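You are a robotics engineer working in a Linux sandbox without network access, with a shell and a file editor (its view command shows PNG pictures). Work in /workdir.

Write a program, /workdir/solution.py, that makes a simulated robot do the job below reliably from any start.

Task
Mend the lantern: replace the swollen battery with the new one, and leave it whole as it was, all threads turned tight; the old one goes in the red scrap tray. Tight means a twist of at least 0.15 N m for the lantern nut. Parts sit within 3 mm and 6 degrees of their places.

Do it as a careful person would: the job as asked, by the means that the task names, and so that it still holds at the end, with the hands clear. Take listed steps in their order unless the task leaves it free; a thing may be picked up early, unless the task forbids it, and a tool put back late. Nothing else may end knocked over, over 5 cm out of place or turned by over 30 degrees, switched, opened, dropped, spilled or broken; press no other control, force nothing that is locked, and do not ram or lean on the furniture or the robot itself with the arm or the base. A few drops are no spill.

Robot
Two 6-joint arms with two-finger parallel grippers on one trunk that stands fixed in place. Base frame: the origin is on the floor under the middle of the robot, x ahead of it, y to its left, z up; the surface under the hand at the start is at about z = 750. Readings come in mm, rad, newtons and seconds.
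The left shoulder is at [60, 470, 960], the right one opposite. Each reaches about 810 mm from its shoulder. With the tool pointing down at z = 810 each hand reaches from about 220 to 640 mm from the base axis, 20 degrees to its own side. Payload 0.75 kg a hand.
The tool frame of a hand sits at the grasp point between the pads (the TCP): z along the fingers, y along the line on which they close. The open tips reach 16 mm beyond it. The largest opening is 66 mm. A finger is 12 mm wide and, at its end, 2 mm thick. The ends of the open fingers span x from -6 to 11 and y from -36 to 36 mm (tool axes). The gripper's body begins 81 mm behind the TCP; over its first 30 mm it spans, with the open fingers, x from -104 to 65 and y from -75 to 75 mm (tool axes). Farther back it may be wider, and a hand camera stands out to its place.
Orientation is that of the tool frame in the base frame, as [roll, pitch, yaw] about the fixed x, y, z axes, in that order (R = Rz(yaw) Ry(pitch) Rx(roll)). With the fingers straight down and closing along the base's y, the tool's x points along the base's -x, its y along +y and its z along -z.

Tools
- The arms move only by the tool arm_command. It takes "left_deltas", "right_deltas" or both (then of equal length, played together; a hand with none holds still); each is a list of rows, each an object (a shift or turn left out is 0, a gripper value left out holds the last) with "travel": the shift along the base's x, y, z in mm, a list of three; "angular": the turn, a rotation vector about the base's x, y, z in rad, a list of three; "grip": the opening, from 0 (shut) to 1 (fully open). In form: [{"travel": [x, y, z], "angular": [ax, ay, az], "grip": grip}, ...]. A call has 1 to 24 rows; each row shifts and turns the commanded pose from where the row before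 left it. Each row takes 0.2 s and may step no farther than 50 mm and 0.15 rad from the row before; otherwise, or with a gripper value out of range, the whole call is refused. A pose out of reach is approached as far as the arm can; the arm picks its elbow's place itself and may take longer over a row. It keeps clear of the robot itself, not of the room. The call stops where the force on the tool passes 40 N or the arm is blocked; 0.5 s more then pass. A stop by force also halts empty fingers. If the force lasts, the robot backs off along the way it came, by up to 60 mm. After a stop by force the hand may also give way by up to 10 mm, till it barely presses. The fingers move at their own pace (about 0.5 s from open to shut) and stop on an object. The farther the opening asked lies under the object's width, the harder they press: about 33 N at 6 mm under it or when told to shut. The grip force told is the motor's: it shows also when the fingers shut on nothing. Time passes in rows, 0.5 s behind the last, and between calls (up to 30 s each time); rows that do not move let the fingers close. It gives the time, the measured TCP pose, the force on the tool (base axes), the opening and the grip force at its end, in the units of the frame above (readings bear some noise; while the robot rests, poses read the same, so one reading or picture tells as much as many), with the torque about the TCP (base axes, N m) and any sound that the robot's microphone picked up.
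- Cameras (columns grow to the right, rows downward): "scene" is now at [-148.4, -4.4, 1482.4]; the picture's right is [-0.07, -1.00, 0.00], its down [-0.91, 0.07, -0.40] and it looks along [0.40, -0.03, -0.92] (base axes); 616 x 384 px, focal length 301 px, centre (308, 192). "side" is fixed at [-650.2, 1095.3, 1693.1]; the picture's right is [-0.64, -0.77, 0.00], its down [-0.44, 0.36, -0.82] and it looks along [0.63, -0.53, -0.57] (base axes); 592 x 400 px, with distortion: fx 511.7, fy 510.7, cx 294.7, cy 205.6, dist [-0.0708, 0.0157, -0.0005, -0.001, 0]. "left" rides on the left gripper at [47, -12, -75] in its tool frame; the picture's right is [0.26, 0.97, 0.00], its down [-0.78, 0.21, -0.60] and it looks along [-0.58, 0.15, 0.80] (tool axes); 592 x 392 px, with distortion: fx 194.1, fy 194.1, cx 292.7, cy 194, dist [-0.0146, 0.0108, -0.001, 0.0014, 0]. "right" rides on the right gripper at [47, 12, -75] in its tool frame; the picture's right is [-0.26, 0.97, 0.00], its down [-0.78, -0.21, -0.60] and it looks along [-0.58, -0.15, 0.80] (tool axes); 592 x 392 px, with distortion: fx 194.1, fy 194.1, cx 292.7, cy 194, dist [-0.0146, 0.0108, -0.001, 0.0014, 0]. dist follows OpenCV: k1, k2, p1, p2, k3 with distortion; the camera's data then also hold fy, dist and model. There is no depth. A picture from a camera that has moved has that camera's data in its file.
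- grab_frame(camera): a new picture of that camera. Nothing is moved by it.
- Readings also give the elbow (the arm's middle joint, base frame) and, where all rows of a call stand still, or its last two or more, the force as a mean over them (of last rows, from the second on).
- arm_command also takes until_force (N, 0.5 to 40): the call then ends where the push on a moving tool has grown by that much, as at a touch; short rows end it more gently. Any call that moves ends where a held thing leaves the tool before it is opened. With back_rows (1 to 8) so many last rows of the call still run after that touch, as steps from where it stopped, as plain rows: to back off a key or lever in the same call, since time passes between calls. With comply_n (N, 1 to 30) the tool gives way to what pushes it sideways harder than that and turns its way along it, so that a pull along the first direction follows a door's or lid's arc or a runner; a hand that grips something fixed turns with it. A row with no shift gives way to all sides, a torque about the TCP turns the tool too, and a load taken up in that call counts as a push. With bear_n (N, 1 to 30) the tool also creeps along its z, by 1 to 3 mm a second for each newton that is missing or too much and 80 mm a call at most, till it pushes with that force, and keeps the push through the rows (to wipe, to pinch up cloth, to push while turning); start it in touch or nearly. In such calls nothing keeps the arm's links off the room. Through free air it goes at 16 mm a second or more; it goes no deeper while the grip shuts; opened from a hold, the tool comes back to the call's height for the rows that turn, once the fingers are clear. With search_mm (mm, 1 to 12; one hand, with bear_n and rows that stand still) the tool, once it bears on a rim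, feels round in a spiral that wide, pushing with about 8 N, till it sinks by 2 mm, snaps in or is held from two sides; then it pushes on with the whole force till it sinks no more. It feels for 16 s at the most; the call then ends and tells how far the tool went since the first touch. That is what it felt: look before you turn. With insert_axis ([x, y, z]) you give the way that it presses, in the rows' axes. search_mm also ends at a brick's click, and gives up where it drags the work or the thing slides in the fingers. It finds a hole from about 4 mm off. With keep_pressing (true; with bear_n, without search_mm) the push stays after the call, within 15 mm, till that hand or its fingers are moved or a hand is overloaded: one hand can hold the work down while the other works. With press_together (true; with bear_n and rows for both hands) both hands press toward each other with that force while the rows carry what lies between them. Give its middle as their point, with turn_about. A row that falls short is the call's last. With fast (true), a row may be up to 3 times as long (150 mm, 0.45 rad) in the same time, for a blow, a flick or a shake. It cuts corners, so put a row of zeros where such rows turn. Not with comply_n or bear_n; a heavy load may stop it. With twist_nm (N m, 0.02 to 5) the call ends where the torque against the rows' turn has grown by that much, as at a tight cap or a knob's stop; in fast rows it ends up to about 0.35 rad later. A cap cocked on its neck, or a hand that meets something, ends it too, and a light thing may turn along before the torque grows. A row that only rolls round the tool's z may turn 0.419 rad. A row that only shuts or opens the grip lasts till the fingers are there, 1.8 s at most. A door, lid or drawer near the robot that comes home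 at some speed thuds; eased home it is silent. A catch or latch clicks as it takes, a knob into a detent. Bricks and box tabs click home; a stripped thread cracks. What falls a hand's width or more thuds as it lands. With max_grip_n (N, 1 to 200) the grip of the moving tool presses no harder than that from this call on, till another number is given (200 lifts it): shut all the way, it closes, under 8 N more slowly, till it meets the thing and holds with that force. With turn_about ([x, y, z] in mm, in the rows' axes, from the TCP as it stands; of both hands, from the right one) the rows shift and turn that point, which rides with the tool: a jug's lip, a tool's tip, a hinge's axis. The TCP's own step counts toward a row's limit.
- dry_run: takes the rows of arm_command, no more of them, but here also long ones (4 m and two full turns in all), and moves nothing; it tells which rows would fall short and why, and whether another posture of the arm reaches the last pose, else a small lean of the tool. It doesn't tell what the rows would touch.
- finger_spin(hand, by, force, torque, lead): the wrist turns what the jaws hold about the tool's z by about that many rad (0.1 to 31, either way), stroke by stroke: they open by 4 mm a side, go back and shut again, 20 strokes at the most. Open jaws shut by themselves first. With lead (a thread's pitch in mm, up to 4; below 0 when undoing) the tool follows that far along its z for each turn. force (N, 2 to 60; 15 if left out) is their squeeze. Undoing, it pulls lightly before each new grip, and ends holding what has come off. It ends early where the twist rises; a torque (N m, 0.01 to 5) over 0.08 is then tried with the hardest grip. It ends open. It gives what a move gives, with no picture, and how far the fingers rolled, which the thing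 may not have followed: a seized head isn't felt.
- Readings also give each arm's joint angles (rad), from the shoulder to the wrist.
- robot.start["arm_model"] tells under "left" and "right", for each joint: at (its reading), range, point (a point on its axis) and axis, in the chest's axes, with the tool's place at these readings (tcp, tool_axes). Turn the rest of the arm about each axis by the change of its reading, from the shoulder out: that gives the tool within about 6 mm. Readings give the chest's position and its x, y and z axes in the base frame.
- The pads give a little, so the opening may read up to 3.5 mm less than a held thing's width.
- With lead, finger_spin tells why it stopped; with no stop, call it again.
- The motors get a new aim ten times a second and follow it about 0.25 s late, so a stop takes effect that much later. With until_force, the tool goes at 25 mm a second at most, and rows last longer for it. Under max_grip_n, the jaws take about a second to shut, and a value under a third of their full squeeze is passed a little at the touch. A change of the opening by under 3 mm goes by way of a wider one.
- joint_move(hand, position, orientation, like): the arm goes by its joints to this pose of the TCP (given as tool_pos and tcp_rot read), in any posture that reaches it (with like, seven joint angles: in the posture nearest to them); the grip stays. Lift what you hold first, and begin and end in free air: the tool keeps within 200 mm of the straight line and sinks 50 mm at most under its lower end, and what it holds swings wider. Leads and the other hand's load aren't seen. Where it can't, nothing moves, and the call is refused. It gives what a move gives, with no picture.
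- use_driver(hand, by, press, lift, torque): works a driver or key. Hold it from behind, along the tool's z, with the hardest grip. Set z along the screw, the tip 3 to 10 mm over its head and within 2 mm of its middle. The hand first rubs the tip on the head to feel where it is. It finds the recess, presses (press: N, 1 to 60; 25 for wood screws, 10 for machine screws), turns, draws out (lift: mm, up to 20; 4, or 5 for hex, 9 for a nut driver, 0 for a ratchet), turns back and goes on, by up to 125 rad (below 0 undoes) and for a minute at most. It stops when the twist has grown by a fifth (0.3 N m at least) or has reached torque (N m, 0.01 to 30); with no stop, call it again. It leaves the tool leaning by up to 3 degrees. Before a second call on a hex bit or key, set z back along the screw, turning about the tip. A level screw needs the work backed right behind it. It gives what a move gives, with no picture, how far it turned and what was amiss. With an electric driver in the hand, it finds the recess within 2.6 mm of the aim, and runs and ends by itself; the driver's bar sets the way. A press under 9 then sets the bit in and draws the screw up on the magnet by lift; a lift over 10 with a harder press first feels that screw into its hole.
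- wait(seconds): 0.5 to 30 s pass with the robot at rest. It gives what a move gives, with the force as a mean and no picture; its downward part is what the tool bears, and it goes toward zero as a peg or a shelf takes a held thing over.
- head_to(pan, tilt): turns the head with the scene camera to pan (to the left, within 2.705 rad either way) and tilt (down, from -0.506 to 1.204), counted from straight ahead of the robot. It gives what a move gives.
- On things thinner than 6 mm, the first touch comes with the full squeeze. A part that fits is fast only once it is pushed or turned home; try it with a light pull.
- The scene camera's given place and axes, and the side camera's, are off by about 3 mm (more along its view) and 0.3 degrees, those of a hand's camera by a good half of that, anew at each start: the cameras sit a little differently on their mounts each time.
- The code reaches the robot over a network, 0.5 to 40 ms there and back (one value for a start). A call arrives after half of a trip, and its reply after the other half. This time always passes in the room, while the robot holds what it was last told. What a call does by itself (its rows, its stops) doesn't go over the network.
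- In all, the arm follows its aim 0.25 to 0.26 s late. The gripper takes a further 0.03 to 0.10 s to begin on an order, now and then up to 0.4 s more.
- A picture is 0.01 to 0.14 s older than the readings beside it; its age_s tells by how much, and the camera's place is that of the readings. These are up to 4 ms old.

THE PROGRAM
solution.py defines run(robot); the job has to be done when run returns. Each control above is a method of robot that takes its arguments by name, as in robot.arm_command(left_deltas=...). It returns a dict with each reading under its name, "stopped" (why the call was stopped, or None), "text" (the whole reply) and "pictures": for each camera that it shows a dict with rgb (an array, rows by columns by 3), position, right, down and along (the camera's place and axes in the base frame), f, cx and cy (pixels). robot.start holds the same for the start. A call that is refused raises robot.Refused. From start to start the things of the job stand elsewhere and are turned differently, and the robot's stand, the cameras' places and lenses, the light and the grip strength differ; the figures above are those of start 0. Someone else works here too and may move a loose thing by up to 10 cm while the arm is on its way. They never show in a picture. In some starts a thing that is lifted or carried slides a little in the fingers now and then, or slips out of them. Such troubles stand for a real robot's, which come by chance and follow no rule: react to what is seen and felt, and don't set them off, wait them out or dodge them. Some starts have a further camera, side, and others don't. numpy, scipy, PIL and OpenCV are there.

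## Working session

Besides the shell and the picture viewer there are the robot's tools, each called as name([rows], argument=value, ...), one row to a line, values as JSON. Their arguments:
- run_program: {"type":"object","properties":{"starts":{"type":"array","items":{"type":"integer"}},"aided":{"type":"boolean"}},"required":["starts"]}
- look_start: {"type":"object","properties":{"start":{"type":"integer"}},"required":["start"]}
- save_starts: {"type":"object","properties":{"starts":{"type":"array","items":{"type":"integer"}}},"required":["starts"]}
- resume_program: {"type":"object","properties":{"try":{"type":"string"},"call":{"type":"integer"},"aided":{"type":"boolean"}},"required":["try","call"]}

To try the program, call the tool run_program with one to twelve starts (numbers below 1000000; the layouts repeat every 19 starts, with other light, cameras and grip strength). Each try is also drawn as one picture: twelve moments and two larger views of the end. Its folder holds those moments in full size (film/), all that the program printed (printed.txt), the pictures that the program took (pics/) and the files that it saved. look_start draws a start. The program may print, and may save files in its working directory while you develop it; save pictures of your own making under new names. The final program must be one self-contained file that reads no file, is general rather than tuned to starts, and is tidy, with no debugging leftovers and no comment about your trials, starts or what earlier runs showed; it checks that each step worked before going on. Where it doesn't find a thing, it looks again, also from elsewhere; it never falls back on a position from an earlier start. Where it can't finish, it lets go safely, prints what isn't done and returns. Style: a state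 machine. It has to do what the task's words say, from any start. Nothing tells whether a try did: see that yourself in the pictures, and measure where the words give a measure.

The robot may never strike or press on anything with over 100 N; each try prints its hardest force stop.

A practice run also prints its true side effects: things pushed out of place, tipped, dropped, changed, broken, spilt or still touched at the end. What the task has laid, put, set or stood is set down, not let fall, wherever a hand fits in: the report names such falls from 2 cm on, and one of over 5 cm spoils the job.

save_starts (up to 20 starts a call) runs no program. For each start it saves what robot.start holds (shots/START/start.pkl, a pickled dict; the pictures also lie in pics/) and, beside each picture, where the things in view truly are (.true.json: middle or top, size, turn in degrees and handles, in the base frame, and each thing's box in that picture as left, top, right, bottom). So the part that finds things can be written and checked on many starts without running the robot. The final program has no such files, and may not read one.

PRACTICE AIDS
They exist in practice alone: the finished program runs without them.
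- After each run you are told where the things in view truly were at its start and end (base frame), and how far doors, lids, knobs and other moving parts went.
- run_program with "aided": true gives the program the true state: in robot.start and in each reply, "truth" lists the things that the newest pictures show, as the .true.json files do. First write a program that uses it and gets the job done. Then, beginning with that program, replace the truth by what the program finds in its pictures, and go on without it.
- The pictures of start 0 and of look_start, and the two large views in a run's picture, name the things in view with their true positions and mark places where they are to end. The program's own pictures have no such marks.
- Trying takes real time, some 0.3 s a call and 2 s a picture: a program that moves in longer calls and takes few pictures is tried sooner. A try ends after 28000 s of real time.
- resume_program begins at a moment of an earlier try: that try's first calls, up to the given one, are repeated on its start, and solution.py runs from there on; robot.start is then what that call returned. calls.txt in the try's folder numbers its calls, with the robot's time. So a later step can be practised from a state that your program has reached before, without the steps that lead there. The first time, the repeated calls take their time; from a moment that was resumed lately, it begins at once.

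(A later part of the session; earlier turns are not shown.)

```bash
cd /workdir; wc -l src/*; cat src/a_geom* src/b_picture* src/c_shapes*
```

```text
  172 src/a_geom.py
   94 src/b_picture.py
   87 src/c_shapes.py
  292 src/d_world.py
  218 src/e_arm.py
  172 src/f_plan.py
  248 src/g_hands.py
  260 src/h_job.py
 1543 total
"""Mend the lantern: swap its swollen battery for the new one and close it again.

The arms' readings are only roughly true, so one Kalman filter keeps the arms' errors, the cameras'
mounts and the poses of all things, and every picture corrects it by the edges of known shapes.
A state machine takes the lantern apart, changes the battery and puts it together again.
Lengths are in mm, angles in rad, poses are 4 x 4 matrices in the robot's base frame.
"""
from collections import Counter, namedtuple

import cv2
import numpy as np
from scipy.ndimage import gaussian_filter1d
from scipy.spatial import ConvexHull, cKDTree
from scipy.spatial.transform import Rotation

# ---------------------------------------------------------------------------------------- geometry

X, Y, Z = np.eye(3)
DOWN = np.diag([-1.0, 1.0, -1.0])


def unit(v):
    return v / np.maximum(np.linalg.norm(v, axis=-1, keepdims=True), 1e-12)


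def wrap(angle):
    return (angle + np.pi) % (2 * np.pi) - np.pi


def turn(vector):
    return cv2.Rodrigues(np.asarray(vector, float))[0]


def turn_of(matrix):
    return Rotation.from_matrix(matrix[:3, :3]).as_rotvec()


def pose(position=(0, 0, 0), axes=np.eye(3)):
    T = np.eye(4)
    T[:3, :3], T[:3, 3] = axes, position
    return T


def upright(position, yaw=0.0):
    return pose(position, turn(Z * yaw))


def inverse(T):
    return pose(-T[:3, :3].T @ T[:3, 3], T[:3, :3].T)


def apply(T, points):
    return np.asarray(points, float) @ T[:3, :3].T + T[:3, 3]


def shifted(T, by):
    return pose(T[:3, 3] + by, T[:3, :3])


def yaw_of(T):
    return np.arctan2(T[1, 0] - T[0, 1], T[0, 0] + T[1, 1])


def apart(A, B):
    """Level distance between two poses."""
    return np.linalg.norm(A[:2, 3] - B[:2, 3])


def nearest_rotation(matrix):
    u, _, v = np.linalg.svd(matrix)
    return u @ v


class Block:
    """A box, or the upright cylinder that fills it."""

    def __init__(self, low, high, is_round=False):
        self.low, self.high, self.is_round = np.array(low, float), np.array(high, float), is_round
        self.middle, self.half = (self.low + self.high) / 2, (self.high - self.low) / 2

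    def distance(self, points):
        d = np.abs(points - self.middle)
        if self.is_round:
            d = np.column_stack([np.hypot(d[:, 0], d[:, 1]) - self.half[0], d[:, 2] - self.half[2]])
        else:
            d = d - self.half
        return np.linalg.norm(np.maximum(d, 0), axis=1) + np.minimum(d.max(1), 0)

    def entry(self, eye, points):
        """Where each sight line enters the block (0 at the eye, 1 at the point), or infinity."""
        ray = points - eye
        ray = np.where(np.abs(ray) < 1e-9, 1e-9, ray)
        a, b = (self.low - eye) / ray, (self.high - eye) / ray
        near, far = np.minimum(a, b), np.maximum(a, b)
        if self.is_round:
            off, square = eye[:2] - self.middle[:2], (ray[:, :2] ** 2).sum(1)
            mid = -ray[:, :2] @ off / square
            room = mid ** 2 - (off @ off - self.half[0] ** 2) / square
            half = np.sign(room) * np.sqrt(np.abs(room))
            near[:, :2], far[:, :2] = (mid - half)[:, None], (mid + half)[:, None]
        near, far = near.max(1), far.min(1)
        return np.where((near < far) & (far > 0), near, np.inf)

    def skin(self, step=9.0):
        """Points spread over the block's surface."""
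        counts = np.ceil(2 * self.half / step).astype(int) + 1
        grid = np.stack(np.meshgrid(*[np.linspace(-1, 1, n) for n in counts]), -1).reshape(-1, 3)
        grid = grid[np.abs(grid).max(1) > 0.999]
        if self.is_round:
            grid[:, :2] = unit(grid[:, :2]) * np.abs(grid[:, :2]).max(1, keepdims=True)
        return self.middle + grid * self.half


def room(solids, T, points):
    """The least distance between these solids at pose T and the points."""
    local = apply(inverse(T), points)
    local = local[np.abs(local[:, :2]).max(1) < 135]
    return min(solid.distance(local).min(initial=100) for solid in solids)


def box(half_x, half_y, bottom, top):
    return Block((-half_x, -half_y, bottom), (half_x, half_y, top))


def drum(radius, bottom, top):
    return Block((-radius, -radius, bottom), (radius, radius, top), is_round=True)


# Edges are rows of five vectors: a point, the edge's direction, the way out of the shape, and the
# normals of the two faces that meet there. An edge shows where just one of them faces the eye.

def line(a, b, out, face, other_face=(0, 0, 0), step=3.0):
    a, b = np.array(a, float), np.array(b, float)
    count = max(3, round(np.linalg.norm(b - a) / step))
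    share = (np.arange(count)[:, None] + 1) / (count + 1)
    rest = np.array([unit(b - a), out, face, other_face], float)
    return np.concatenate([(a + (b - a) * share)[:, None], np.tile(rest, (count, 1, 1))], 1)


def box_outline(block, step=3.0):
    lines = []
    for k in range(3):
        along, u, v = np.roll(np.eye(3), -k, 0)
        for m, n in ((u, v), (u, -v), (-u, v), (-u, -v)):
            corner = block.middle + (m + n) * block.half
            lines.append(line(corner - along * block.half, corner + along * block.half, m + n, m, n, step))
    return np.concatenate(lines)


def ring(radius, height, face=Z, wall=False, count=36):
    angle = np.arange(count) * 2 * np.pi / count
    out = np.column_stack([np.cos(angle), np.sin(angle), 0 * angle])
    face = np.tile(face, (count, 1))
    return np.stack([out * radius + Z * height, np.cross(Z, out), out + face * wall, face, out * wall], 1)


def drum_outline(radius, bottom, top, count=36):
    return np.concatenate([ring(radius, top, Z, True, count), ring(radius, bottom, -Z, True, count)])


def patch(middle, u, v):
    """The border of a flat rectangular mark with half sides u and v; it faces along u x v."""
    middle, u, v = np.array([middle, u, v], float)
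    face = unit(np.cross(u, v))
    return np.concatenate([line(middle + a - b, middle + a + b, unit(a), face, step=2.0)
                           for a, b in ((u, v), (-u, v), (v, u), (-v, u))])


def moved(T, edges):
    edges = edges @ T[:3, :3].T
    edges[:, 0] += T[:3, 3]
    return edges


# ---------------------------------------------------------------------------------------- pictures

# A channel's least value on the colour that it tells, and its least fall at an edge: outright and as a share.
Channel = namedtuple('Channel', 'level step share', defaults=(0, 0.45))
CHANNELS = dict(green=Channel(5, 11), warm=Channel(22, 25), azure=Channel(35, 25), blue=Channel(25, 18),
                light=Channel(50, 22, 0.2), dark=Channel(180))


class Picture:
    """One camera picture, split into the colour channels that the shapes are told by."""

    def __init__(self, data):
        r, g, b = np.moveaxis(np.asarray(data['rgb'], np.float32)[..., :3], -1, 0)
        self.channels = dict(green=g - (r + b) / 2, warm=r - 0.6 * g - 0.4 * b, azure=b - r, blue=b - g,
                             light=(r + g + b) / 3, dark=255 - (r + g + b) / 3)
        self.height, self.width = r.shape
        self.given = pose(data['position'],
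                          nearest_rotation(np.column_stack([data['right'], data['down'], data['along']])))
        self.focal = np.array([data['f'], data.get('fy', data['f'])])
        self.centre = np.array([data['cx'], data['cy']]) - 0.5
        self.distortion = np.array(data.get('dist', np.zeros(5)), float)
        self.open = np.zeros(r.shape, np.uint8)
        self.open[3:-3, 3:-3] = 1

    def project(self, points):
        """Pixels of points that are given in the camera's own frame."""
        flat = np.clip(points[..., :2] / np.maximum(points[..., 2:], 1.0), -3, 3)
        x, y = flat[..., 0], flat[..., 1]
        k1, k2, p1, p2, k3 = self.distortion
        rr = x * x + y * y
        gain = 1 + rr * (k1 + rr * (k2 + rr * k3))
        bent = np.stack([x * gain + 2 * p1 * x * y + p2 * (rr + 2 * x * x),
                         y * gain + 2 * p2 * x * y + p1 * (rr + 2 * y * y)], -1)
        return bent * self.focal + self.centre

    def read(self, image, pixels):
        column = np.clip(np.rint(pixels[..., 0]), 0, self.width - 1).astype(int)
        row = np.clip(np.rint(pixels[..., 1]), 0, self.height - 1).astype(int)
        return image[row, column]

    def shows(self, pixels):
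        return self.read(self.open, pixels) > 0

    def cover(self, points):
        """Marks what lies within the hull of these camera-frame points as hidden."""
        hull = cv2.convexHull(np.rint(self.project(points)).astype(np.int32))
        cv2.fillConvexPoly(self.open, hull, 0)
        cv2.polylines(self.open, [hull], True, 0, 5)

    def trace(self, edges):
        """Pixels and outward pixel normals of camera-frame edges."""
        pixels = self.project(edges[..., 0, :])
        along = unit(self.project(edges[..., 0, :] + 0.05 * edges[..., 1, :]) - pixels)
        normals = along[..., ::-1] * [1, -1]
        out = self.project(edges[..., 0, :] + 0.05 * edges[..., 2, :]) - pixels
        return pixels, normals * np.where((out * normals).sum(-1, keepdims=True) < 0, -1, 1)

    def find_edges(self, feature, pixels, normals, reach):
        """How far along each normal the feature's colour step lies, and whether there is one."""
        offsets = np.arange(-np.ceil(reach.max()) - 3, np.ceil(reach.max()) + 3.1, 0.5)
        profile = 0
        for side in (-1, 0, 1):
            at = (pixels + side * normals[:, ::-1] * [1, -1])[:, None] + offsets[:, None] * normals[:, None]
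            profile += cv2.remap(self.channels[feature.channel], at.astype(np.float32), None,
                                 cv2.INTER_LINEAR, borderMode=cv2.BORDER_REPLICATE) / 3
        slope = -2 * feature.sign * gaussian_filter1d(profile, 1.2, axis=1, order=1)
        peak = (slope >= np.roll(slope, 1, 1)) & (slope > np.roll(slope, -1, 1))
        far = np.abs(offsets) / reach[:, None]
        merit = np.where(peak & (far <= 1), slope * np.exp(-0.5 * far ** 2), 0)
        rows, best = np.arange(len(pixels)), np.clip(merit.argmax(1), 1, len(offsets) - 2)
        a, b, c = (slope[rows, best + k] for k in (-1, 0, 1))
        found = (merit[rows, best] > 0) & (b > CHANNELS[feature.channel].step / 4)
        return offsets[best] + 0.25 * (a - c) / np.minimum(a - 2 * b + c, -1e-6), found

    def has_step(self, feature, pixels, normals, span):
        """Whether the feature's colour lies `span` pixels to one side of each edge and not to the other."""
        image, step = self.channels[feature.channel], normals * (feature.sign * span)[..., None]
        high, low = self.read(image, pixels - step), self.read(image, pixels + step)
        channel = CHANNELS[feature.channel]
        return (high > channel.level) & (high - low > np.maximum(channel.step, channel.share * high))

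    def support(self, feature, T, shifts, grain):
        """How many of a feature's edges show and should show, at its camera-frame pose T plus each shift."""
        edges = np.repeat(moved(T, feature.edges)[None], len(shifts), 0).astype(np.float32)
        edges[:, :, 0] += shifts[:, None]
        facing = np.einsum('ijk,ijlk->ijl', edges[:, :, 0], edges[:, :, 3:]) < 0
        which, _ = chosen = np.nonzero(facing[..., 0] != facing[..., 1])
        edges = edges[chosen]
        pixels, normals = self.trace(edges)
        shown = self.shows(pixels)
        hit = self.has_step(feature, pixels, normals, np.maximum(0.8 * grain * self.focal[0] / edges[:, 0, 2], 1.3))
        return np.array([np.bincount(which, counted, len(shifts)) for counted in (shown & hit, shown)])


# ------------------------------------------------------------------------------------------ shapes

# A feature's channel is higher inside its edges than outside (sign 1) or lower (sign -1). `blur` is
# how well its edges are defined, in pixels. `against` names the only background that it shows on.
Feature = namedtuple('Feature', 'edges channel sign blur against', defaults=(1, 0.4, None))

# The TCP's height over a thing's foot, the gaps when it is held and the gap when it is let go, the
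# tool's yaws against the thing (the better ones first) and the lean that gives its camera the best view.
Grip = namedtuple('Grip', 'height widths opening yaws lean', defaults=(0.0,))

# A shape's origin is the middle of its foot. `marks` are points with the channel that is high there,
# `grain` the step for searching it and `period` the turn after which it looks the same (0: round).
Shape = namedtuple('Shape', 'name solids features marks grain period grip', defaults=(None,))

TABLE, FLOOR = 750.0, 756.0    # heights of the table and of the repair board's floor
ROD_TIP, RIM, LIP = 149.0, 50.0, 54.0    # heights on the lantern's base
ALL_ROUND = np.arange(16) * np.pi / 8


def terminal(y, channel):
    return Feature(patch((0, y, 62.2), X * 8.4, Y * 5.3), channel)


def labels(x):
    return Feature(np.concatenate([patch((side * x, 0, 37.5), side * Y * 13.2, Z * 12.6) for side in (1, -1)]), 'light')


BOARD = Shape('repair board', [], [Feature(box_outline(box(210, 105, -5.5, 3.8), 8), 'azure')],
              [((x, 0, 0), 'azure') for x in (-170, 170)], 12, np.pi)
TRAY = Shape('scrap tray', [box(60, 60, 0, 30)], [Feature(box_outline(box(60, 60, 1.5, 29.5), 6), 'warm')],
             [((0, 0, 4), 'warm')], 7, np.pi / 2)
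BASE = Shape('lantern base', [box(50, 29, 0, RIM), box(46, 24.8, RIM, LIP), drum(3, RIM, ROD_TIP)],
             [Feature(box_outline(box(49.8, 29, 4.7, 50.7)), 'green', against='no green'),
              Feature(box_outline(box(46, 24.8, 50.7, LIP)), 'green', -1, 0.6, 'lantern base')],
             [((x, 0, RIM), 'green') for x in (-48, 48)], 3, np.pi)
DECK = Shape('lantern deck', [box(50, 29, 0, 24), drum(24.5, 24, 26.4), drum(11, 26, 78)],
             [Feature(box_outline(box(50, 29, 0, 24)), 'green', against='no green'),
              Feature(drum_outline(24.5, 24, 26.4), 'green', -1, 0.6),
              Feature(ring(3.7, 78, count=16), 'light', -1)],
             [((x, 0, 24), 'green') for x in (-40, 40)], 4, np.pi,
             Grip(72, [20], 38, [side * np.pi / 2 + skew for skew in (0, -0.3, 0.3) for side in (1, -1)], -0.4))
GLOBE = Shape('lantern globe', [drum(27.5, 0, 60), drum(29, 60, 65.4), drum(14, 65, 67.5)],
              [Feature(drum_outline(29, 60.3, 65.4, 48), 'green', against='no green'),
               Feature(ring(3.5, 68, count=16), 'green', -1)],
              [((x, 0, 67), 'green') for x in (-20, 20)], 3, 0, Grip(65, [55.5], 66, ALL_ROUND))
NUT = Shape('lantern nut', [drum(13.5, 0, 16)],
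            [Feature(drum_outline(13.1, 1.5, 16.4, 47), 'warm', blur=0.9),
             Feature(ring(3.1, 16, count=16), 'light', -1)],
            [((0, 8, 16), 'warm')], 2, 0, Grip(18.5, [26.5], 38, ALL_ROUND))
NEW = Shape('new battery', [box(11, 17, 0, 62)],
            [Feature(box_outline(box(10.6, 16.6, 0, 61.8)), 'azure', -1, against=BOARD.name),
             terminal(-10.1, 'warm'), terminal(10.1, 'blue'), labels(11.2)],
            [((0, -10.1, 62), 'warm'), ((0, 0, 8), 'dark')], 2.5, 2 * np.pi,
            Grip(67, [33, 21], 43, (0, np.pi, np.pi / 2, -np.pi / 2), -0.2))
OLD = Shape('swollen battery', [box(9.5, 15.6, 0, 62), box(12.5, 14, 6, 56)],
            [Feature(box_outline(box(9.5, 15.6, 0, 62)), 'azure', -1, 0.9, BOARD.name),
             Feature(box_outline(box(9.5, 15.6, 0, 62)), 'warm', -1, 0.9, TRAY.name),
             terminal(-10.1, 'warm'), labels(12.9)],
            NEW.marks, 2.5, 2 * np.pi, NEW.grip)


def finger_edges(gap):
    """The straight parts of both fingers' outlines, as the hand's camera sees them."""
    h, lines = gap / 2, []
    for side in ([1, 1, 1], [1, -1, 1]):
        for a, b, out in (((9, h + 3.6, 13.6), (14, h + 14.6, -11), X),
                          ((-2.2, h + 0.3, 12.8), (-15.4, h + 3.95, -24), -Y),
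                          ((9.5, h + 0.05, 16), (0, h, 16), -Y)):
            lines.append(line(a, b, out, -Z, step=2.0) * side)
    return np.concatenate(lines)


def finger_hulls(gap):
    """Points whose hull in the hand's camera covers one finger, for each finger."""
    points = np.array([(10.5, 0, 16), (-1, 0, 16), (9, 3, 16), (14.5, 16, -14), (-15.4, 4, -24), (-28, 7, -60),
                       (19, 28, -32), (19, 45, -36), (0, 50, -75), (-28, 50, -75)]) + Y * gap / 2
    return points, points * [1, -1, 1]


def gripper_solids(gap):
    solids = [Block((-104, -75, -260), (65, 75, -81)), Block((30, -35, -81), (65, 35, -68))]
    for low, high in (((-6, 0, 0), (12, 9, 16)), ((-14, 0, -20), (16, 20, 0)), ((-36, 0, -81), (28, 42, -20))):
        low, high = np.array([low, high]) + Y * gap / 2
        solids += [Block(low, high), Block((low[0], -high[1], low[2]), (high[0], -low[1], high[2]))]
    return solids
```

```bash
cd /workdir; cat src/d_world* src/e_arm*
```

```text
# -------------------------------------------------------------------------------------- estimation

# Standard deviations of a pose: three turns, then three shifts, in the axes of what it rides on.
SLIDING = np.array([0, 0, 0.04, 3, 3, 0])
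SEATED = np.array([0.002, 0.002, 0.008, 0.3, 0.3, 0.2])
LOOSE = np.array([0.03, 0.03, 0.05, 2, 2, 2.5])
GRIPPED = np.array([0.012, 0.04, 0.03, 1.5, 0.7, 1.5])


def cross_matrix(v):
    return np.cross(np.eye(3), v)


def nudged(T, change):
    return pose(T[:3, 3] + change[3:], turn(change[:3]) @ T[:3, :3])


def twist_matrix(axes, point):
    """Maps a turn about `point` and a shift, both given in `axes`, to a twist about the origin."""
    return np.block([[axes, np.zeros((3, 3))], [cross_matrix(point) @ axes, axes]])


class Frame:
    """An estimated pose that rides on a parent frame, or on none."""

    def __init__(self, world, anchor, spread, parent=None):
        self.world, self.anchor, self.parent = world, anchor, parent
        self.slots = world.allot(spread)

    def carrier(self):
        return self.parent.pose() if self.parent else np.eye(4)

    def local(self):
        return nudged(self.anchor, self.world.state[self.slots])

    def pose(self):
        return self.carrier() @ self.local()

    def jacobian(self):
        """The frame's twist for each change of the world's state."""
        J = self.parent.jacobian() if self.parent else np.zeros((6, len(self.world.state)))
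        J[:, self.slots] += twist_matrix(self.carrier()[:3, :3], self.pose()[:3, 3])
        return J


class Head:
    """The scene camera's place as the robot gives it."""

    def __init__(self, world):
        self.world, self.given = world, np.eye(4)
        self.camera = Frame(world, np.eye(4), [0.005] * 3 + [3, 3, 4], self)

    def pose(self):
        return self.given

    def jacobian(self):
        return np.zeros((6, len(self.world.state)))


class Thing(Frame):
    """A thing of the job. It stands free, sits on another thing or is held."""

    def __init__(self, world, shape, level=FLOOR):
        super().__init__(world, np.eye(4), np.zeros(6))
        self.shape, self.name, self.level, self.known, self.doubtful = shape, shape.name, level, False, False
        self.skin = np.concatenate([solid.skin() for solid in shape.solids] or [np.zeros((0, 3))])

    def family(self):
        return [self] + [thing for thing in self.world.things if thing.parent is self and thing.known]

    def points(self):
        return apply(self.pose(), self.skin)

    def loosen(self, spread):
        spread = np.array(spread, float)
        if not self.shape.period and not self.parent:
            spread[2] = 0
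        self.world.covariance[self.slots, self.slots] += spread ** 2

    def put(self, local, spread, parent=None):
        """Forgets the thing's pose and starts anew from this one."""
        world = self.world
        self.anchor, self.parent, self.known = local, parent, True
        world.state[self.slots] = world.covariance[self.slots, :] = world.covariance[:, self.slots] = 0
        self.loosen(spread)

    def hand_over(self, parent, spread):
        """Lets the thing ride on another parent from where it is."""
        world, here, J = self.world, self.pose(), self.jacobian()
        self.parent = parent
        self.anchor, world.state[self.slots] = inverse(self.carrier()) @ here, 0
        change = np.eye(len(world.state))
        change[self.slots] = np.linalg.solve(twist_matrix(self.carrier()[:3, :3], here[:3, 3]),
                                             J - parent.jacobian())
        world.covariance = change @ world.covariance @ change.T
        self.loosen(spread)


class World:
    """The Kalman filter over all frames, and the ways to see things in a picture."""

    def __init__(self):
        self.state, self.covariance, self.things = np.zeros(0), np.zeros((0, 0)), []
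        self.board, self.tray = self.add(BOARD), self.add(TRAY, TABLE)
        self.base, self.deck, self.globe, self.nut, self.new, self.old = (
            self.add(shape) for shape in (BASE, DECK, GLOBE, NUT, NEW, OLD))
        self.green = self.base, self.deck, self.globe

    def add(self, shape, level=FLOOR):
        self.things.append(Thing(self, shape, level))
        return self.things[-1]

    def allot(self, spread):
        slots = len(self.state) + np.arange(len(spread))
        self.state = np.pad(self.state, (0, len(spread)))
        self.covariance = np.pad(self.covariance, (0, len(spread)))
        self.covariance[slots, slots] = np.square(spread)
        return slots

    def save(self):
        return self.state.copy(), self.covariance.copy(), [(t.anchor, t.parent, t.known) for t in self.things]

    def restore(self, saved):
        self.state, self.covariance = saved[0].copy(), saved[1].copy()
        for thing, kept in zip(self.things, saved[2]):
            thing.anchor, thing.parent, thing.known = kept

    def on_board(self, points, margin=0.0):
        local = np.abs(apply(inverse(self.board.pose()), points))
        return (local[..., 0] < 210 - margin) & (local[..., 1] < 105 - margin)

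    def outline(self, picture, camera, things):
        """The features of these things, cut down to the edges that the picture should show."""
        eye, to_camera = camera.pose()[:3, 3], inverse(camera.pose())
        blockers = [(thing, inverse(thing.pose())) for thing in self.things[1:] if thing.known]
        items = []
        for thing, feature in [(thing, feature) for thing in things for feature in thing.shape.features]:
            edges = moved(thing.pose(), feature.edges)
            sight, seen = unit(edges[:, 0] - eye), apply(to_camera, edges[:, 0])
            facing, pixels = (sight[:, None] * edges[:, 3:]).sum(-1) < 0, picture.project(seen)
            keep = np.flatnonzero((facing[:, 0] != facing[:, 1]) & (seen[:, 2] > 20) & picture.shows(pixels)
                                  & (np.abs((sight * edges[:, 1]).sum(1)) < 0.93))
            if len(keep) < 6 or np.ptp(pixels, axis=0).max() < 4.5:
                continue
            keep = keep[::1 + int(1 / (np.median(np.linalg.norm(np.diff(pixels, axis=0), axis=1)) + 0.1))]
            beside = edges[keep, 0] + 1.2 * unit(edges[keep, 2])
            clear = np.ones(len(keep), bool)
            if feature.against == BOARD.name:
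                clear = self.on_board(eye + (beside - eye) * (FLOOR - eye[2]) / (beside[:, 2:] - eye[2]), 2)
            for other, to_other in blockers:
                entry = np.min([solid.entry(*apply(to_other, [eye]), apply(to_other, beside))
                                for solid in other.shape.solids], axis=0)
                clear &= entry > 1 - 1.5 / np.linalg.norm(beside - eye, axis=1)
                if feature.against == BOARD.name or feature.against == 'no green' and other in self.green:
                    clear &= np.isinf(entry)
                elif feature.against == other.name:
                    clear &= np.isfinite(entry)
            if clear.sum() >= 6:
                items.append((thing, feature._replace(edges=feature.edges[keep[clear]])))
        return items

    def fit(self, picture, camera, outline):
        """Corrects the state by the edges that `outline()` lists.

        Returns the share of those edges that were found where they belong, and how many there are.
        """
        prior, identity = self.state.copy(), np.eye(len(self.state))
        for stage, share in enumerate((1, 0.6, 0.3, 0.1, 0)):
            if stage % 2 == 0:
                items = outline()
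            if not items:
                return 0.0, 0
            terms = [self.measure(picture, camera, frame, feature, share) for frame, feature in items]
            linear = self.state.copy()
            for narrowing in (1, 0.8, 0.6, 0.5):
                information, pull = 0 * identity, 0 * prior
                for (_, feature), (rows, J, offset, found, reach, _) in zip(items, terms):
                    scale = np.maximum(0.3 * reach * narrowing, feature.blur)
                    miss = (offset - rows @ (J @ (self.state - linear))) / scale
                    weight = found / (scale * (1 + miss ** 2)) ** 2 * min(1, 20 / len(rows))
                    rows_1 = np.column_stack([rows, offset + rows @ (J @ (linear - prior))])
                    sums = weight @ rows_1    # blur widens or narrows each feature as a whole
                    moments = rows_1.T @ (rows_1 * weight[:, None]) - np.outer(sums, sums) / (weight.sum() + 20)
                    information += J.T @ moments[:6, :6] @ J
                    pull += J.T @ moments[:6, 6]
                posterior = np.linalg.solve(identity + self.covariance @ information, self.covariance)
                self.state = prior + posterior @ pull
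        self.covariance = (posterior + posterior.T) / 2
        shares = [np.mean(found & stepped & (np.abs(offset) < 0.6 + feature.blur))
                  for (_, feature), (_, _, offset, found, _, stepped) in zip(items, terms)]
        counts = [len(feature.edges) for _, feature in items]
        return np.average(shares, weights=np.minimum(counts, 30)), sum(counts)

    def measure(self, picture, camera, frame, feature, share):
        """Looks for a feature's edges, as far off as `share` of their uncertainty allows."""
        view = camera.pose()
        edges = moved(inverse(view) @ frame.pose(), feature.edges)
        pixels, normals = picture.trace(edges)
        slopes = ((picture.project(edges[:, :1] + 0.01 * np.eye(3)) - pixels[:, None]) * normals[:, None]).sum(-1)
        slopes = slopes @ view[:3, :3].T / 0.01
        rows = np.hstack([np.cross(apply(view, edges[:, 0]), slopes), slopes])
        J = frame.jacobian() - camera.jacobian()
        spread = np.sqrt(np.maximum((rows @ (J @ self.covariance @ J.T) * rows).sum(1), 0))
        reach = 1.6 + feature.blur + share * np.minimum(2.5 * spread, 30)
        offset, found = picture.find_edges(feature, pixels, normals, reach)
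        return rows, J, offset, found, reach, picture.has_step(feature, pixels, normals, np.full(len(pixels), 2.0))

    def seeds(self, picture, camera, thing, height, channel, grain):
        """The points at this height over the work place where the picture has the channel's colour."""
        seeds = np.mgrid[150:760:grain, -600:600:grain].reshape(2, -1).T
        seeds = np.column_stack([seeds, np.full(len(seeds), thing.level + height)])
        if thing is not self.board:
            seeds = seeds[self.on_board(seeds, -330 if thing is self.tray else 0 if channel == 'dark' else -40)]
        pixels = picture.project(apply(inverse(camera.pose()), seeds))
        coloured = picture.read(picture.channels[channel], pixels) > CHANNELS[channel].level
        return seeds[picture.shows(pixels) & coloured]

    def guesses(self, picture, camera, thing):
        """The few poses of a free-standing thing and its riders that suit the picture's colours best."""
        to_camera, shape = inverse(camera.pose()), thing.shape
        riders = [(t.shape, np.eye(4) if t is thing else t.local()) for t in thing.family()
                  if t is thing or t not in (self.old, self.new)]
        features = [(feature._replace(edges=feature.edges[::2 + len(feature.edges) // 100]), local)
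                    for rider, local in riders for feature in rider.features[:None if rider.period > np.pi else 1]]
        top, on_top = max(riders, key=lambda rider: rider[1][2, 3])
        size = np.linalg.norm(shape.features[0].edges[:, 0, :2], axis=1).max()
        found = []
        for mark, channel in top.marks:
            mark = apply(on_top, mark)
            seeds = self.seeds(picture, camera, thing, mark[2], channel, shape.grain)
            for yaw in np.arange(0, shape.period or 1e-9, min(0.25, 1.2 * shape.grain / size + 0.03)):
                spin = upright((0, 0, 0), yaw)
                places = seeds - apply(spin, mark)
                hits, shown = sum(picture.support(feature, to_camera @ spin @ local, places @ to_camera[:3, :3].T,
                                                  shape.grain) for feature, local in features)
                share = hits / (shown + 6)
                found += [(share[k], upright(places[k], yaw)) for k in np.argsort(-share)[:6]]
        best = []
        for score, guess in sorted(found, key=lambda item: -item[0])[:60]:
            if (len(best) < 4 and score > 0.15
                    and all(apart(guess, T) > 10 or abs(wrap(yaw_of(guess) - yaw_of(T))) > 0.6 for T in best)
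                    and self.has_room(thing, guess, -6)):
                best.append(guess)
        return best

    def find_leaflet(self, picture, camera):
        """How far left of the board's middle the white leaflet begins: at the board's end, if that can't be seen."""
        board, steps = self.board.pose(), np.arange(222, 340, 2)
        points = [[(x * np.sign(board[1, 0]), y, TABLE - FLOOR) for x in steps] for y in range(-70, 71, 10)]
        light = picture.read(picture.channels['light'], picture.project(apply(inverse(camera.pose()) @ board, points)))
        white = light > (np.median(light.min(1)) + np.median(light[:, -10:])) / 2 + 5
        return np.percentile(steps[white.argmax(1)], 15) - 3

    def has_room(self, thing, T, least):
        """Whether the thing could be at this pose without running into another that stands free."""
        return all(room(other.shape.solids, other.pose(), apply(T, thing.skin)) > least for other in self.things[2:]
                   if other.known and not other.parent and not other.doubtful and other is not thing)

    def in_view(self, picture, camera, thing):
        """Whether the thing's middle should lie in the picture."""
        middle = apply(inverse(camera.pose()) @ thing.pose(), thing.skin.mean(0))
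        return middle[2] > 20 and np.all(np.abs(picture.project(middle) / picture.centre - 1) < 0.97)

    def locate(self, picture, camera, thing, search=False):
        """Updates a thing and its riders from the picture. Tells whether the picture shows it."""
        def attempt(handicap, enough):
            share, count = self.fit(picture, camera, lambda: self.outline(picture, camera, thing.family()))
            score = share * min(1, count / enough) - handicap * max(1, 60 / (count + 1))
            results.append((score if handicap < 0.1 or self.has_room(thing, thing.pose(), -4) else 0, self.save()))
            self.restore(before)
            return max(score for score, _ in results)

        before, results, best = self.save(), [], 0
        if thing.known:
            best = attempt(0, 20)
            for slack in (1, 3) if thing is not self.board and self.in_view(picture, camera, thing) else ():
                if best < 1 - 0.1 * slack:
                    thing.loosen(slack * (GRIPPED if thing.parent else SLIDING))
                    best = attempt(0.04 * slack, 20)
        if best < 0.72 and search and not thing.parent:
            for guess in self.guesses(picture, camera, thing):
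                if thing.known:    # of the yaws that look alike, the nearest to the last one
                    period, change = thing.shape.period or 1e-6, yaw_of(thing.pose()) - yaw_of(guess)
                    guess = guess @ upright((0, 0, 0), period * round(change / period))
                thing.put(guess, SLIDING * [1, 1, 2, *[thing.shape.grain / 3] * 3])
                best = attempt(0.1, 35)
        if best < 0.45:
            return False
        self.restore(max(results, key=lambda result: result[0])[1])
        return True


# -------------------------------------------------------------------------------------------- arms

JOINTS = [0, 1, 3, 4, 5, 6]    # the moving joints among the seven that are read
FULL_GAP = 66.0
WRIST = 199.7    # from the wrist's middle to the TCP
REACH = 598.0    # from the shoulder to the wrist's middle
ROLL = 2.8    # the last joint's range, either way
STILL = dict(travel=[0, 0, 0])
DRIFT = np.array([0.002, 0.002, 0.002, 0.8, 0.8, 0.8])    # what the model of an arm's errors misses


class Setback(Exception):
    """A step did not work out. The job goes on from a fresh look."""


class Linkage:
    """An arm's joints, with their estimated errors: the tool's true pose for any readings."""

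    def __init__(self, world, start, side):
        model, chest = start['arm_model'][side], np.array(start['chest position'])
        self.zero, self.points, self.axes = (np.array(model[key], float)[JOINTS] for key in ('at', 'point', 'axis'))
        self.points, self.axes = self.points + chest, unit(self.axes)
        self.home = pose(model['tcp'] + chest, nearest_rotation(np.transpose(model['tool_axes'])))
        self.shoulder, self.angles, self.world = self.points[1], self.zero, world
        self.offsets = world.allot(np.full(6, 0.03))
        self.stand = world.allot(np.full(3, 3.0))
        self.drift = world.allot(DRIFT)

    def chain(self, angles):
        """The tool's pose at these exact angles, and each joint's twist."""
        T, axes, points = np.eye(4), [], []
        for axis, point, angle in zip(self.axes, self.points, angles - self.zero):
            axes.append(T[:3, :3] @ axis)
            points.append(apply(T, point))
            R = turn(axis * angle)
            T = T @ pose(point - R @ point, R)
        return T @ self.home, np.hstack([axes, np.cross(points, axes)]).T

    def unchain(self, goal, angles):
        """The exact angles near these that give the pose."""
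        for _ in range(25):
            T, twists = self.chain(angles)
            J = np.vstack([twists[:3] * 300, twists[3:] - cross_matrix(T[:3, 3]) @ twists[:3]])
            miss = np.r_[turn_of(goal @ inverse(T)) * 300, goal[:3, 3] - T[:3, 3]]
            if np.abs(miss).max() < 0.02:
                break
            step = np.linalg.solve(J.T @ J + np.eye(6), J.T @ miss)
            angles = angles + step * min(1, 0.2 / np.abs(step).max())
        return angles

    def errors(self):
        state = self.world.state
        return state[self.offsets], state[self.drift] + np.r_[0, 0, 0, state[self.stand]]

    def pose(self):
        offsets, drift = self.errors()
        return nudged(self.chain(self.angles + offsets)[0], drift)

    def solve(self, goal, near):
        """The readings at which the tool is truly at the goal."""
        offsets, drift = self.errors()
        return self.unchain(nudged(goal, -drift), near + offsets) - offsets

    def jacobian(self):
        T, twists = self.chain(self.angles + self.errors()[0])
        J = np.zeros((6, len(self.world.state)))
        J[:, self.offsets] = twists
        J[3:, self.stand] = np.eye(3)
        J[:, self.drift] = twist_matrix(np.eye(3), T[:3, 3])
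        return J

    def wander(self, distance):
        """Lets the drift fade and grow unknown as the tool moves on."""
        world, kept = self.world, np.exp(-0.03 - distance / 400)
        world.state[self.drift] *= kept
        world.covariance[self.drift, :] *= kept
        world.covariance[:, self.drift] *= kept
        world.covariance[self.drift, self.drift] += (1 - kept ** 2) * DRIFT ** 2


class Arm:
    """Moves one tool to true poses, leading each joint by what its friction makes it lag."""

    def __init__(self, robot, world, side):
        self.robot, self.side, self.load, self.views = robot, side, None, 0
        self.parked = self.pressing = False
        self.opening = FULL_GAP    # the gap with which the fingers last went round something
        self.tool = Linkage(world, robot.start, side)
        self.learned = np.zeros((2, 6))
        self.take(robot.start)
        self.command = self.last_view = self.reading
        self.mount = inverse(self.reading) @ Picture(robot.start['pictures'][side]).given
        self.camera = Frame(world, self.mount, [0.003] * 3 + [2.0] * 3, self.tool)

    def take(self, reply):
        side = self.side
        axes = Rotation.from_euler('xyz', reply[side + '_tcp_rot']).as_matrix()
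        self.reading, self.joints = pose(reply[side + '_tool_pos'], axes), reply[side + '_joint angles']
        self.tool.angles = self.tool.unchain(self.reading, np.array(self.joints)[JOINTS])
        self.gap, self.stopped = reply[side + '_finger_gap'], reply.get('stopped')
        self.twist = reply[side + '_wrist_torque'][2]

    def picture(self):
        picture = Picture(self.robot.grab_frame(camera=self.side)['pictures'][self.side])
        self.reading = picture.given @ inverse(self.mount)
        self.tool.angles = self.tool.unchain(self.reading, self.tool.angles)
        step = inverse(self.last_view) @ self.reading
        self.tool.wander(np.linalg.norm(step[:3, 3]) + 30 * np.linalg.norm(turn_of(step)))
        self.last_view, self.views = self.reading, self.views + 1
        return picture

    def pose(self):
        return self.tool.pose()

    def wrist(self, T):
        """From the shoulder to the wrist, with the tool at T."""
        return T[:3, 3] - WRIST * T[:3, 2] - self.tool.shoulder

    def heading(self, T):
        """The bearing of the arm and the roll of its wrist, with the tool at T."""
        x, y, _ = self.wrist(T)
        return np.arctan2(y, x), wrap(yaw_of(T[:3, :3] @ DOWN) - np.arctan2(y, x))

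    def in_reach(self, T):
        """The pose, drawn level towards the shoulder as far as it lies out of reach."""
        x, y, z = self.wrist(T)
        return shifted(T, np.array([x, y, 0]) * min(0, np.sqrt(REACH ** 2 - z ** 2) / np.hypot(x, y) - 1))

    def path(self, start, goal, step):
        """Poses along the straight way, easing in and out, with the wrist rolling within its range."""
        yaws = [sum(self.heading(T)) for T in (start, goal)]
        a, b = (np.r_[T[:3, 3], turn_of(turn(-Z * yaw) @ T[:3, :3] @ DOWN), yaw] for T, yaw in zip((start, goal), yaws))
        count = int(max(np.linalg.norm((b - a)[:3]) / step, np.linalg.norm((b - a)[3:]) / 0.13)) + 1
        shares = np.cumsum([0.5] + [1] * (count - 1) + [0.5]) / count if count > 1 else [1]
        return [self.in_reach(pose(v[:3], turn(Z * v[6]) @ turn(v[3:6]) @ DOWN))
                for v in (a + (b - a) * share for share in shares)]

    def lag(self, way):
        """By how much each joint's aim has to lead it, moving this way (-1, 0 or 1)."""
        sag = 8.3e-5 * np.linalg.norm(self.wrist(self.reading)[:2])
        ahead, back = self.learned + [[0.003, 0.002, 0.002, 0.004, 0.007, 0.005],
                                      [-0.003, -0.004 - sag, -0.018, -0.004, -0.007, -0.005]]
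        return (ahead + back) / 2 + way * (ahead - back) / 2

    def send(self, rows):
        """Plays rows. After a stop the robot takes the measured pose for the commanded one."""
        self.parked = False
        for k in range(0, len(rows), 24):
            self.take(self.robot.arm_command(**{self.side + '_deltas': rows[k:k + 24]}))
            if self.stopped:
                self.command = self.reading
                break

    def rows_to(self, aim):
        """The rows that take the command to these joint angles."""
        goal = self.tool.chain(aim)[0]
        travel, angular = goal[:3, 3] - self.command[:3, 3], turn_of(goal @ inverse(self.command))
        count = int(max(np.linalg.norm(travel) / 48, np.linalg.norm(angular) / 0.148)) + 1
        self.command, self.pressing = goal, False
        return [dict(travel=(travel / count).tolist(), angular=(angular / count).tolist()) for _ in range(count)]

    def line(self, goal, step=30.0, gap=None, free=True):
        """Moves straight to a true pose. `free` says that nothing will be touched on the way."""
        angles, rows = self.tool.angles, []
        for T in self.path(self.pose(), goal, step):
            following = self.tool.solve(T, angles)
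            way = np.sign(following - angles) * (np.abs(following - angles) > 0.0008)
            angles = np.where(way, following, angles)
            rows += self.rows_to(angles + self.lag(way))
        if gap is not None:
            rows[0]['grip'], self.opening = gap / FULL_GAP, gap
        self.send(rows + [STILL])
        if self.stopped:
            raise Setback(f'the {self.side} arm was stopped: {self.stopped}')
        if free:
            short = np.clip(0.25 * (angles - self.tool.angles), -0.002, 0.002)
            self.learned = np.clip(self.learned + short * [way > 0, way < 0], -0.015, 0.015)

    def is_at(self, goal, level, height=2.0):
        here = self.pose()
        return (apart(here, goal) < level and abs(here[2, 3] - goal[2, 3]) < height
                and np.linalg.norm(turn_of(goal @ inverse(here))) < 0.012 * level)

    def settle(self, goal, level):
        """Corrects in free air until the tool is this near to the goal, or as near as it gets."""
        for _ in range(6):
            if not self.is_at(goal, level):
                self.line(goal)

    def bear(self, force=0.0):
        """Rows that make the tool press straight down with about this force, or rest."""
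        lever = np.linalg.norm(self.wrist(self.reading)[:2])
        push = np.array([0, lever / 265e3, 290 / 227e3, 0, 0, 0]) * force
        rows = self.rows_to(self.tool.angles + self.lag(np.array([0, force > 0, 0, 0, 0, 0])) + push)
        self.pressing = force > 0
        return rows

    def roll(self, yaw, rate=0.41):
        """Rows that turn only the wrist's last joint, by this angle about the upward vertical."""
        count = int(abs(yaw) / rate) + 1
        vector = -self.command[:3, 2] * yaw
        self.command = pose(self.command[:3, 3], turn(vector) @ self.command[:3, :3])
        return [dict(angular=(vector / count).tolist()) for _ in range(count)]

    def clamps(self, thing):
        """Whether the fingers stand as far apart as they do on this thing."""
        return any(abs(self.gap - width) < 4 for width in thing.shape.grip.widths)

    def grip(self, gap):
        self.send([dict(grip=gap / FULL_GAP)])

    def rest_at(self, position):
        """Goes by the joints to a pose nearby that is given outright, so that the command is exactly known."""
        self.take(self.robot.joint_move(hand=self.side, position=list(position), orientation=[np.pi, 0.0, np.pi],
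                                        like=list(self.joints)))
        self.command, self.parked = self.reading if self.stopped else pose(position, DOWN), True
```

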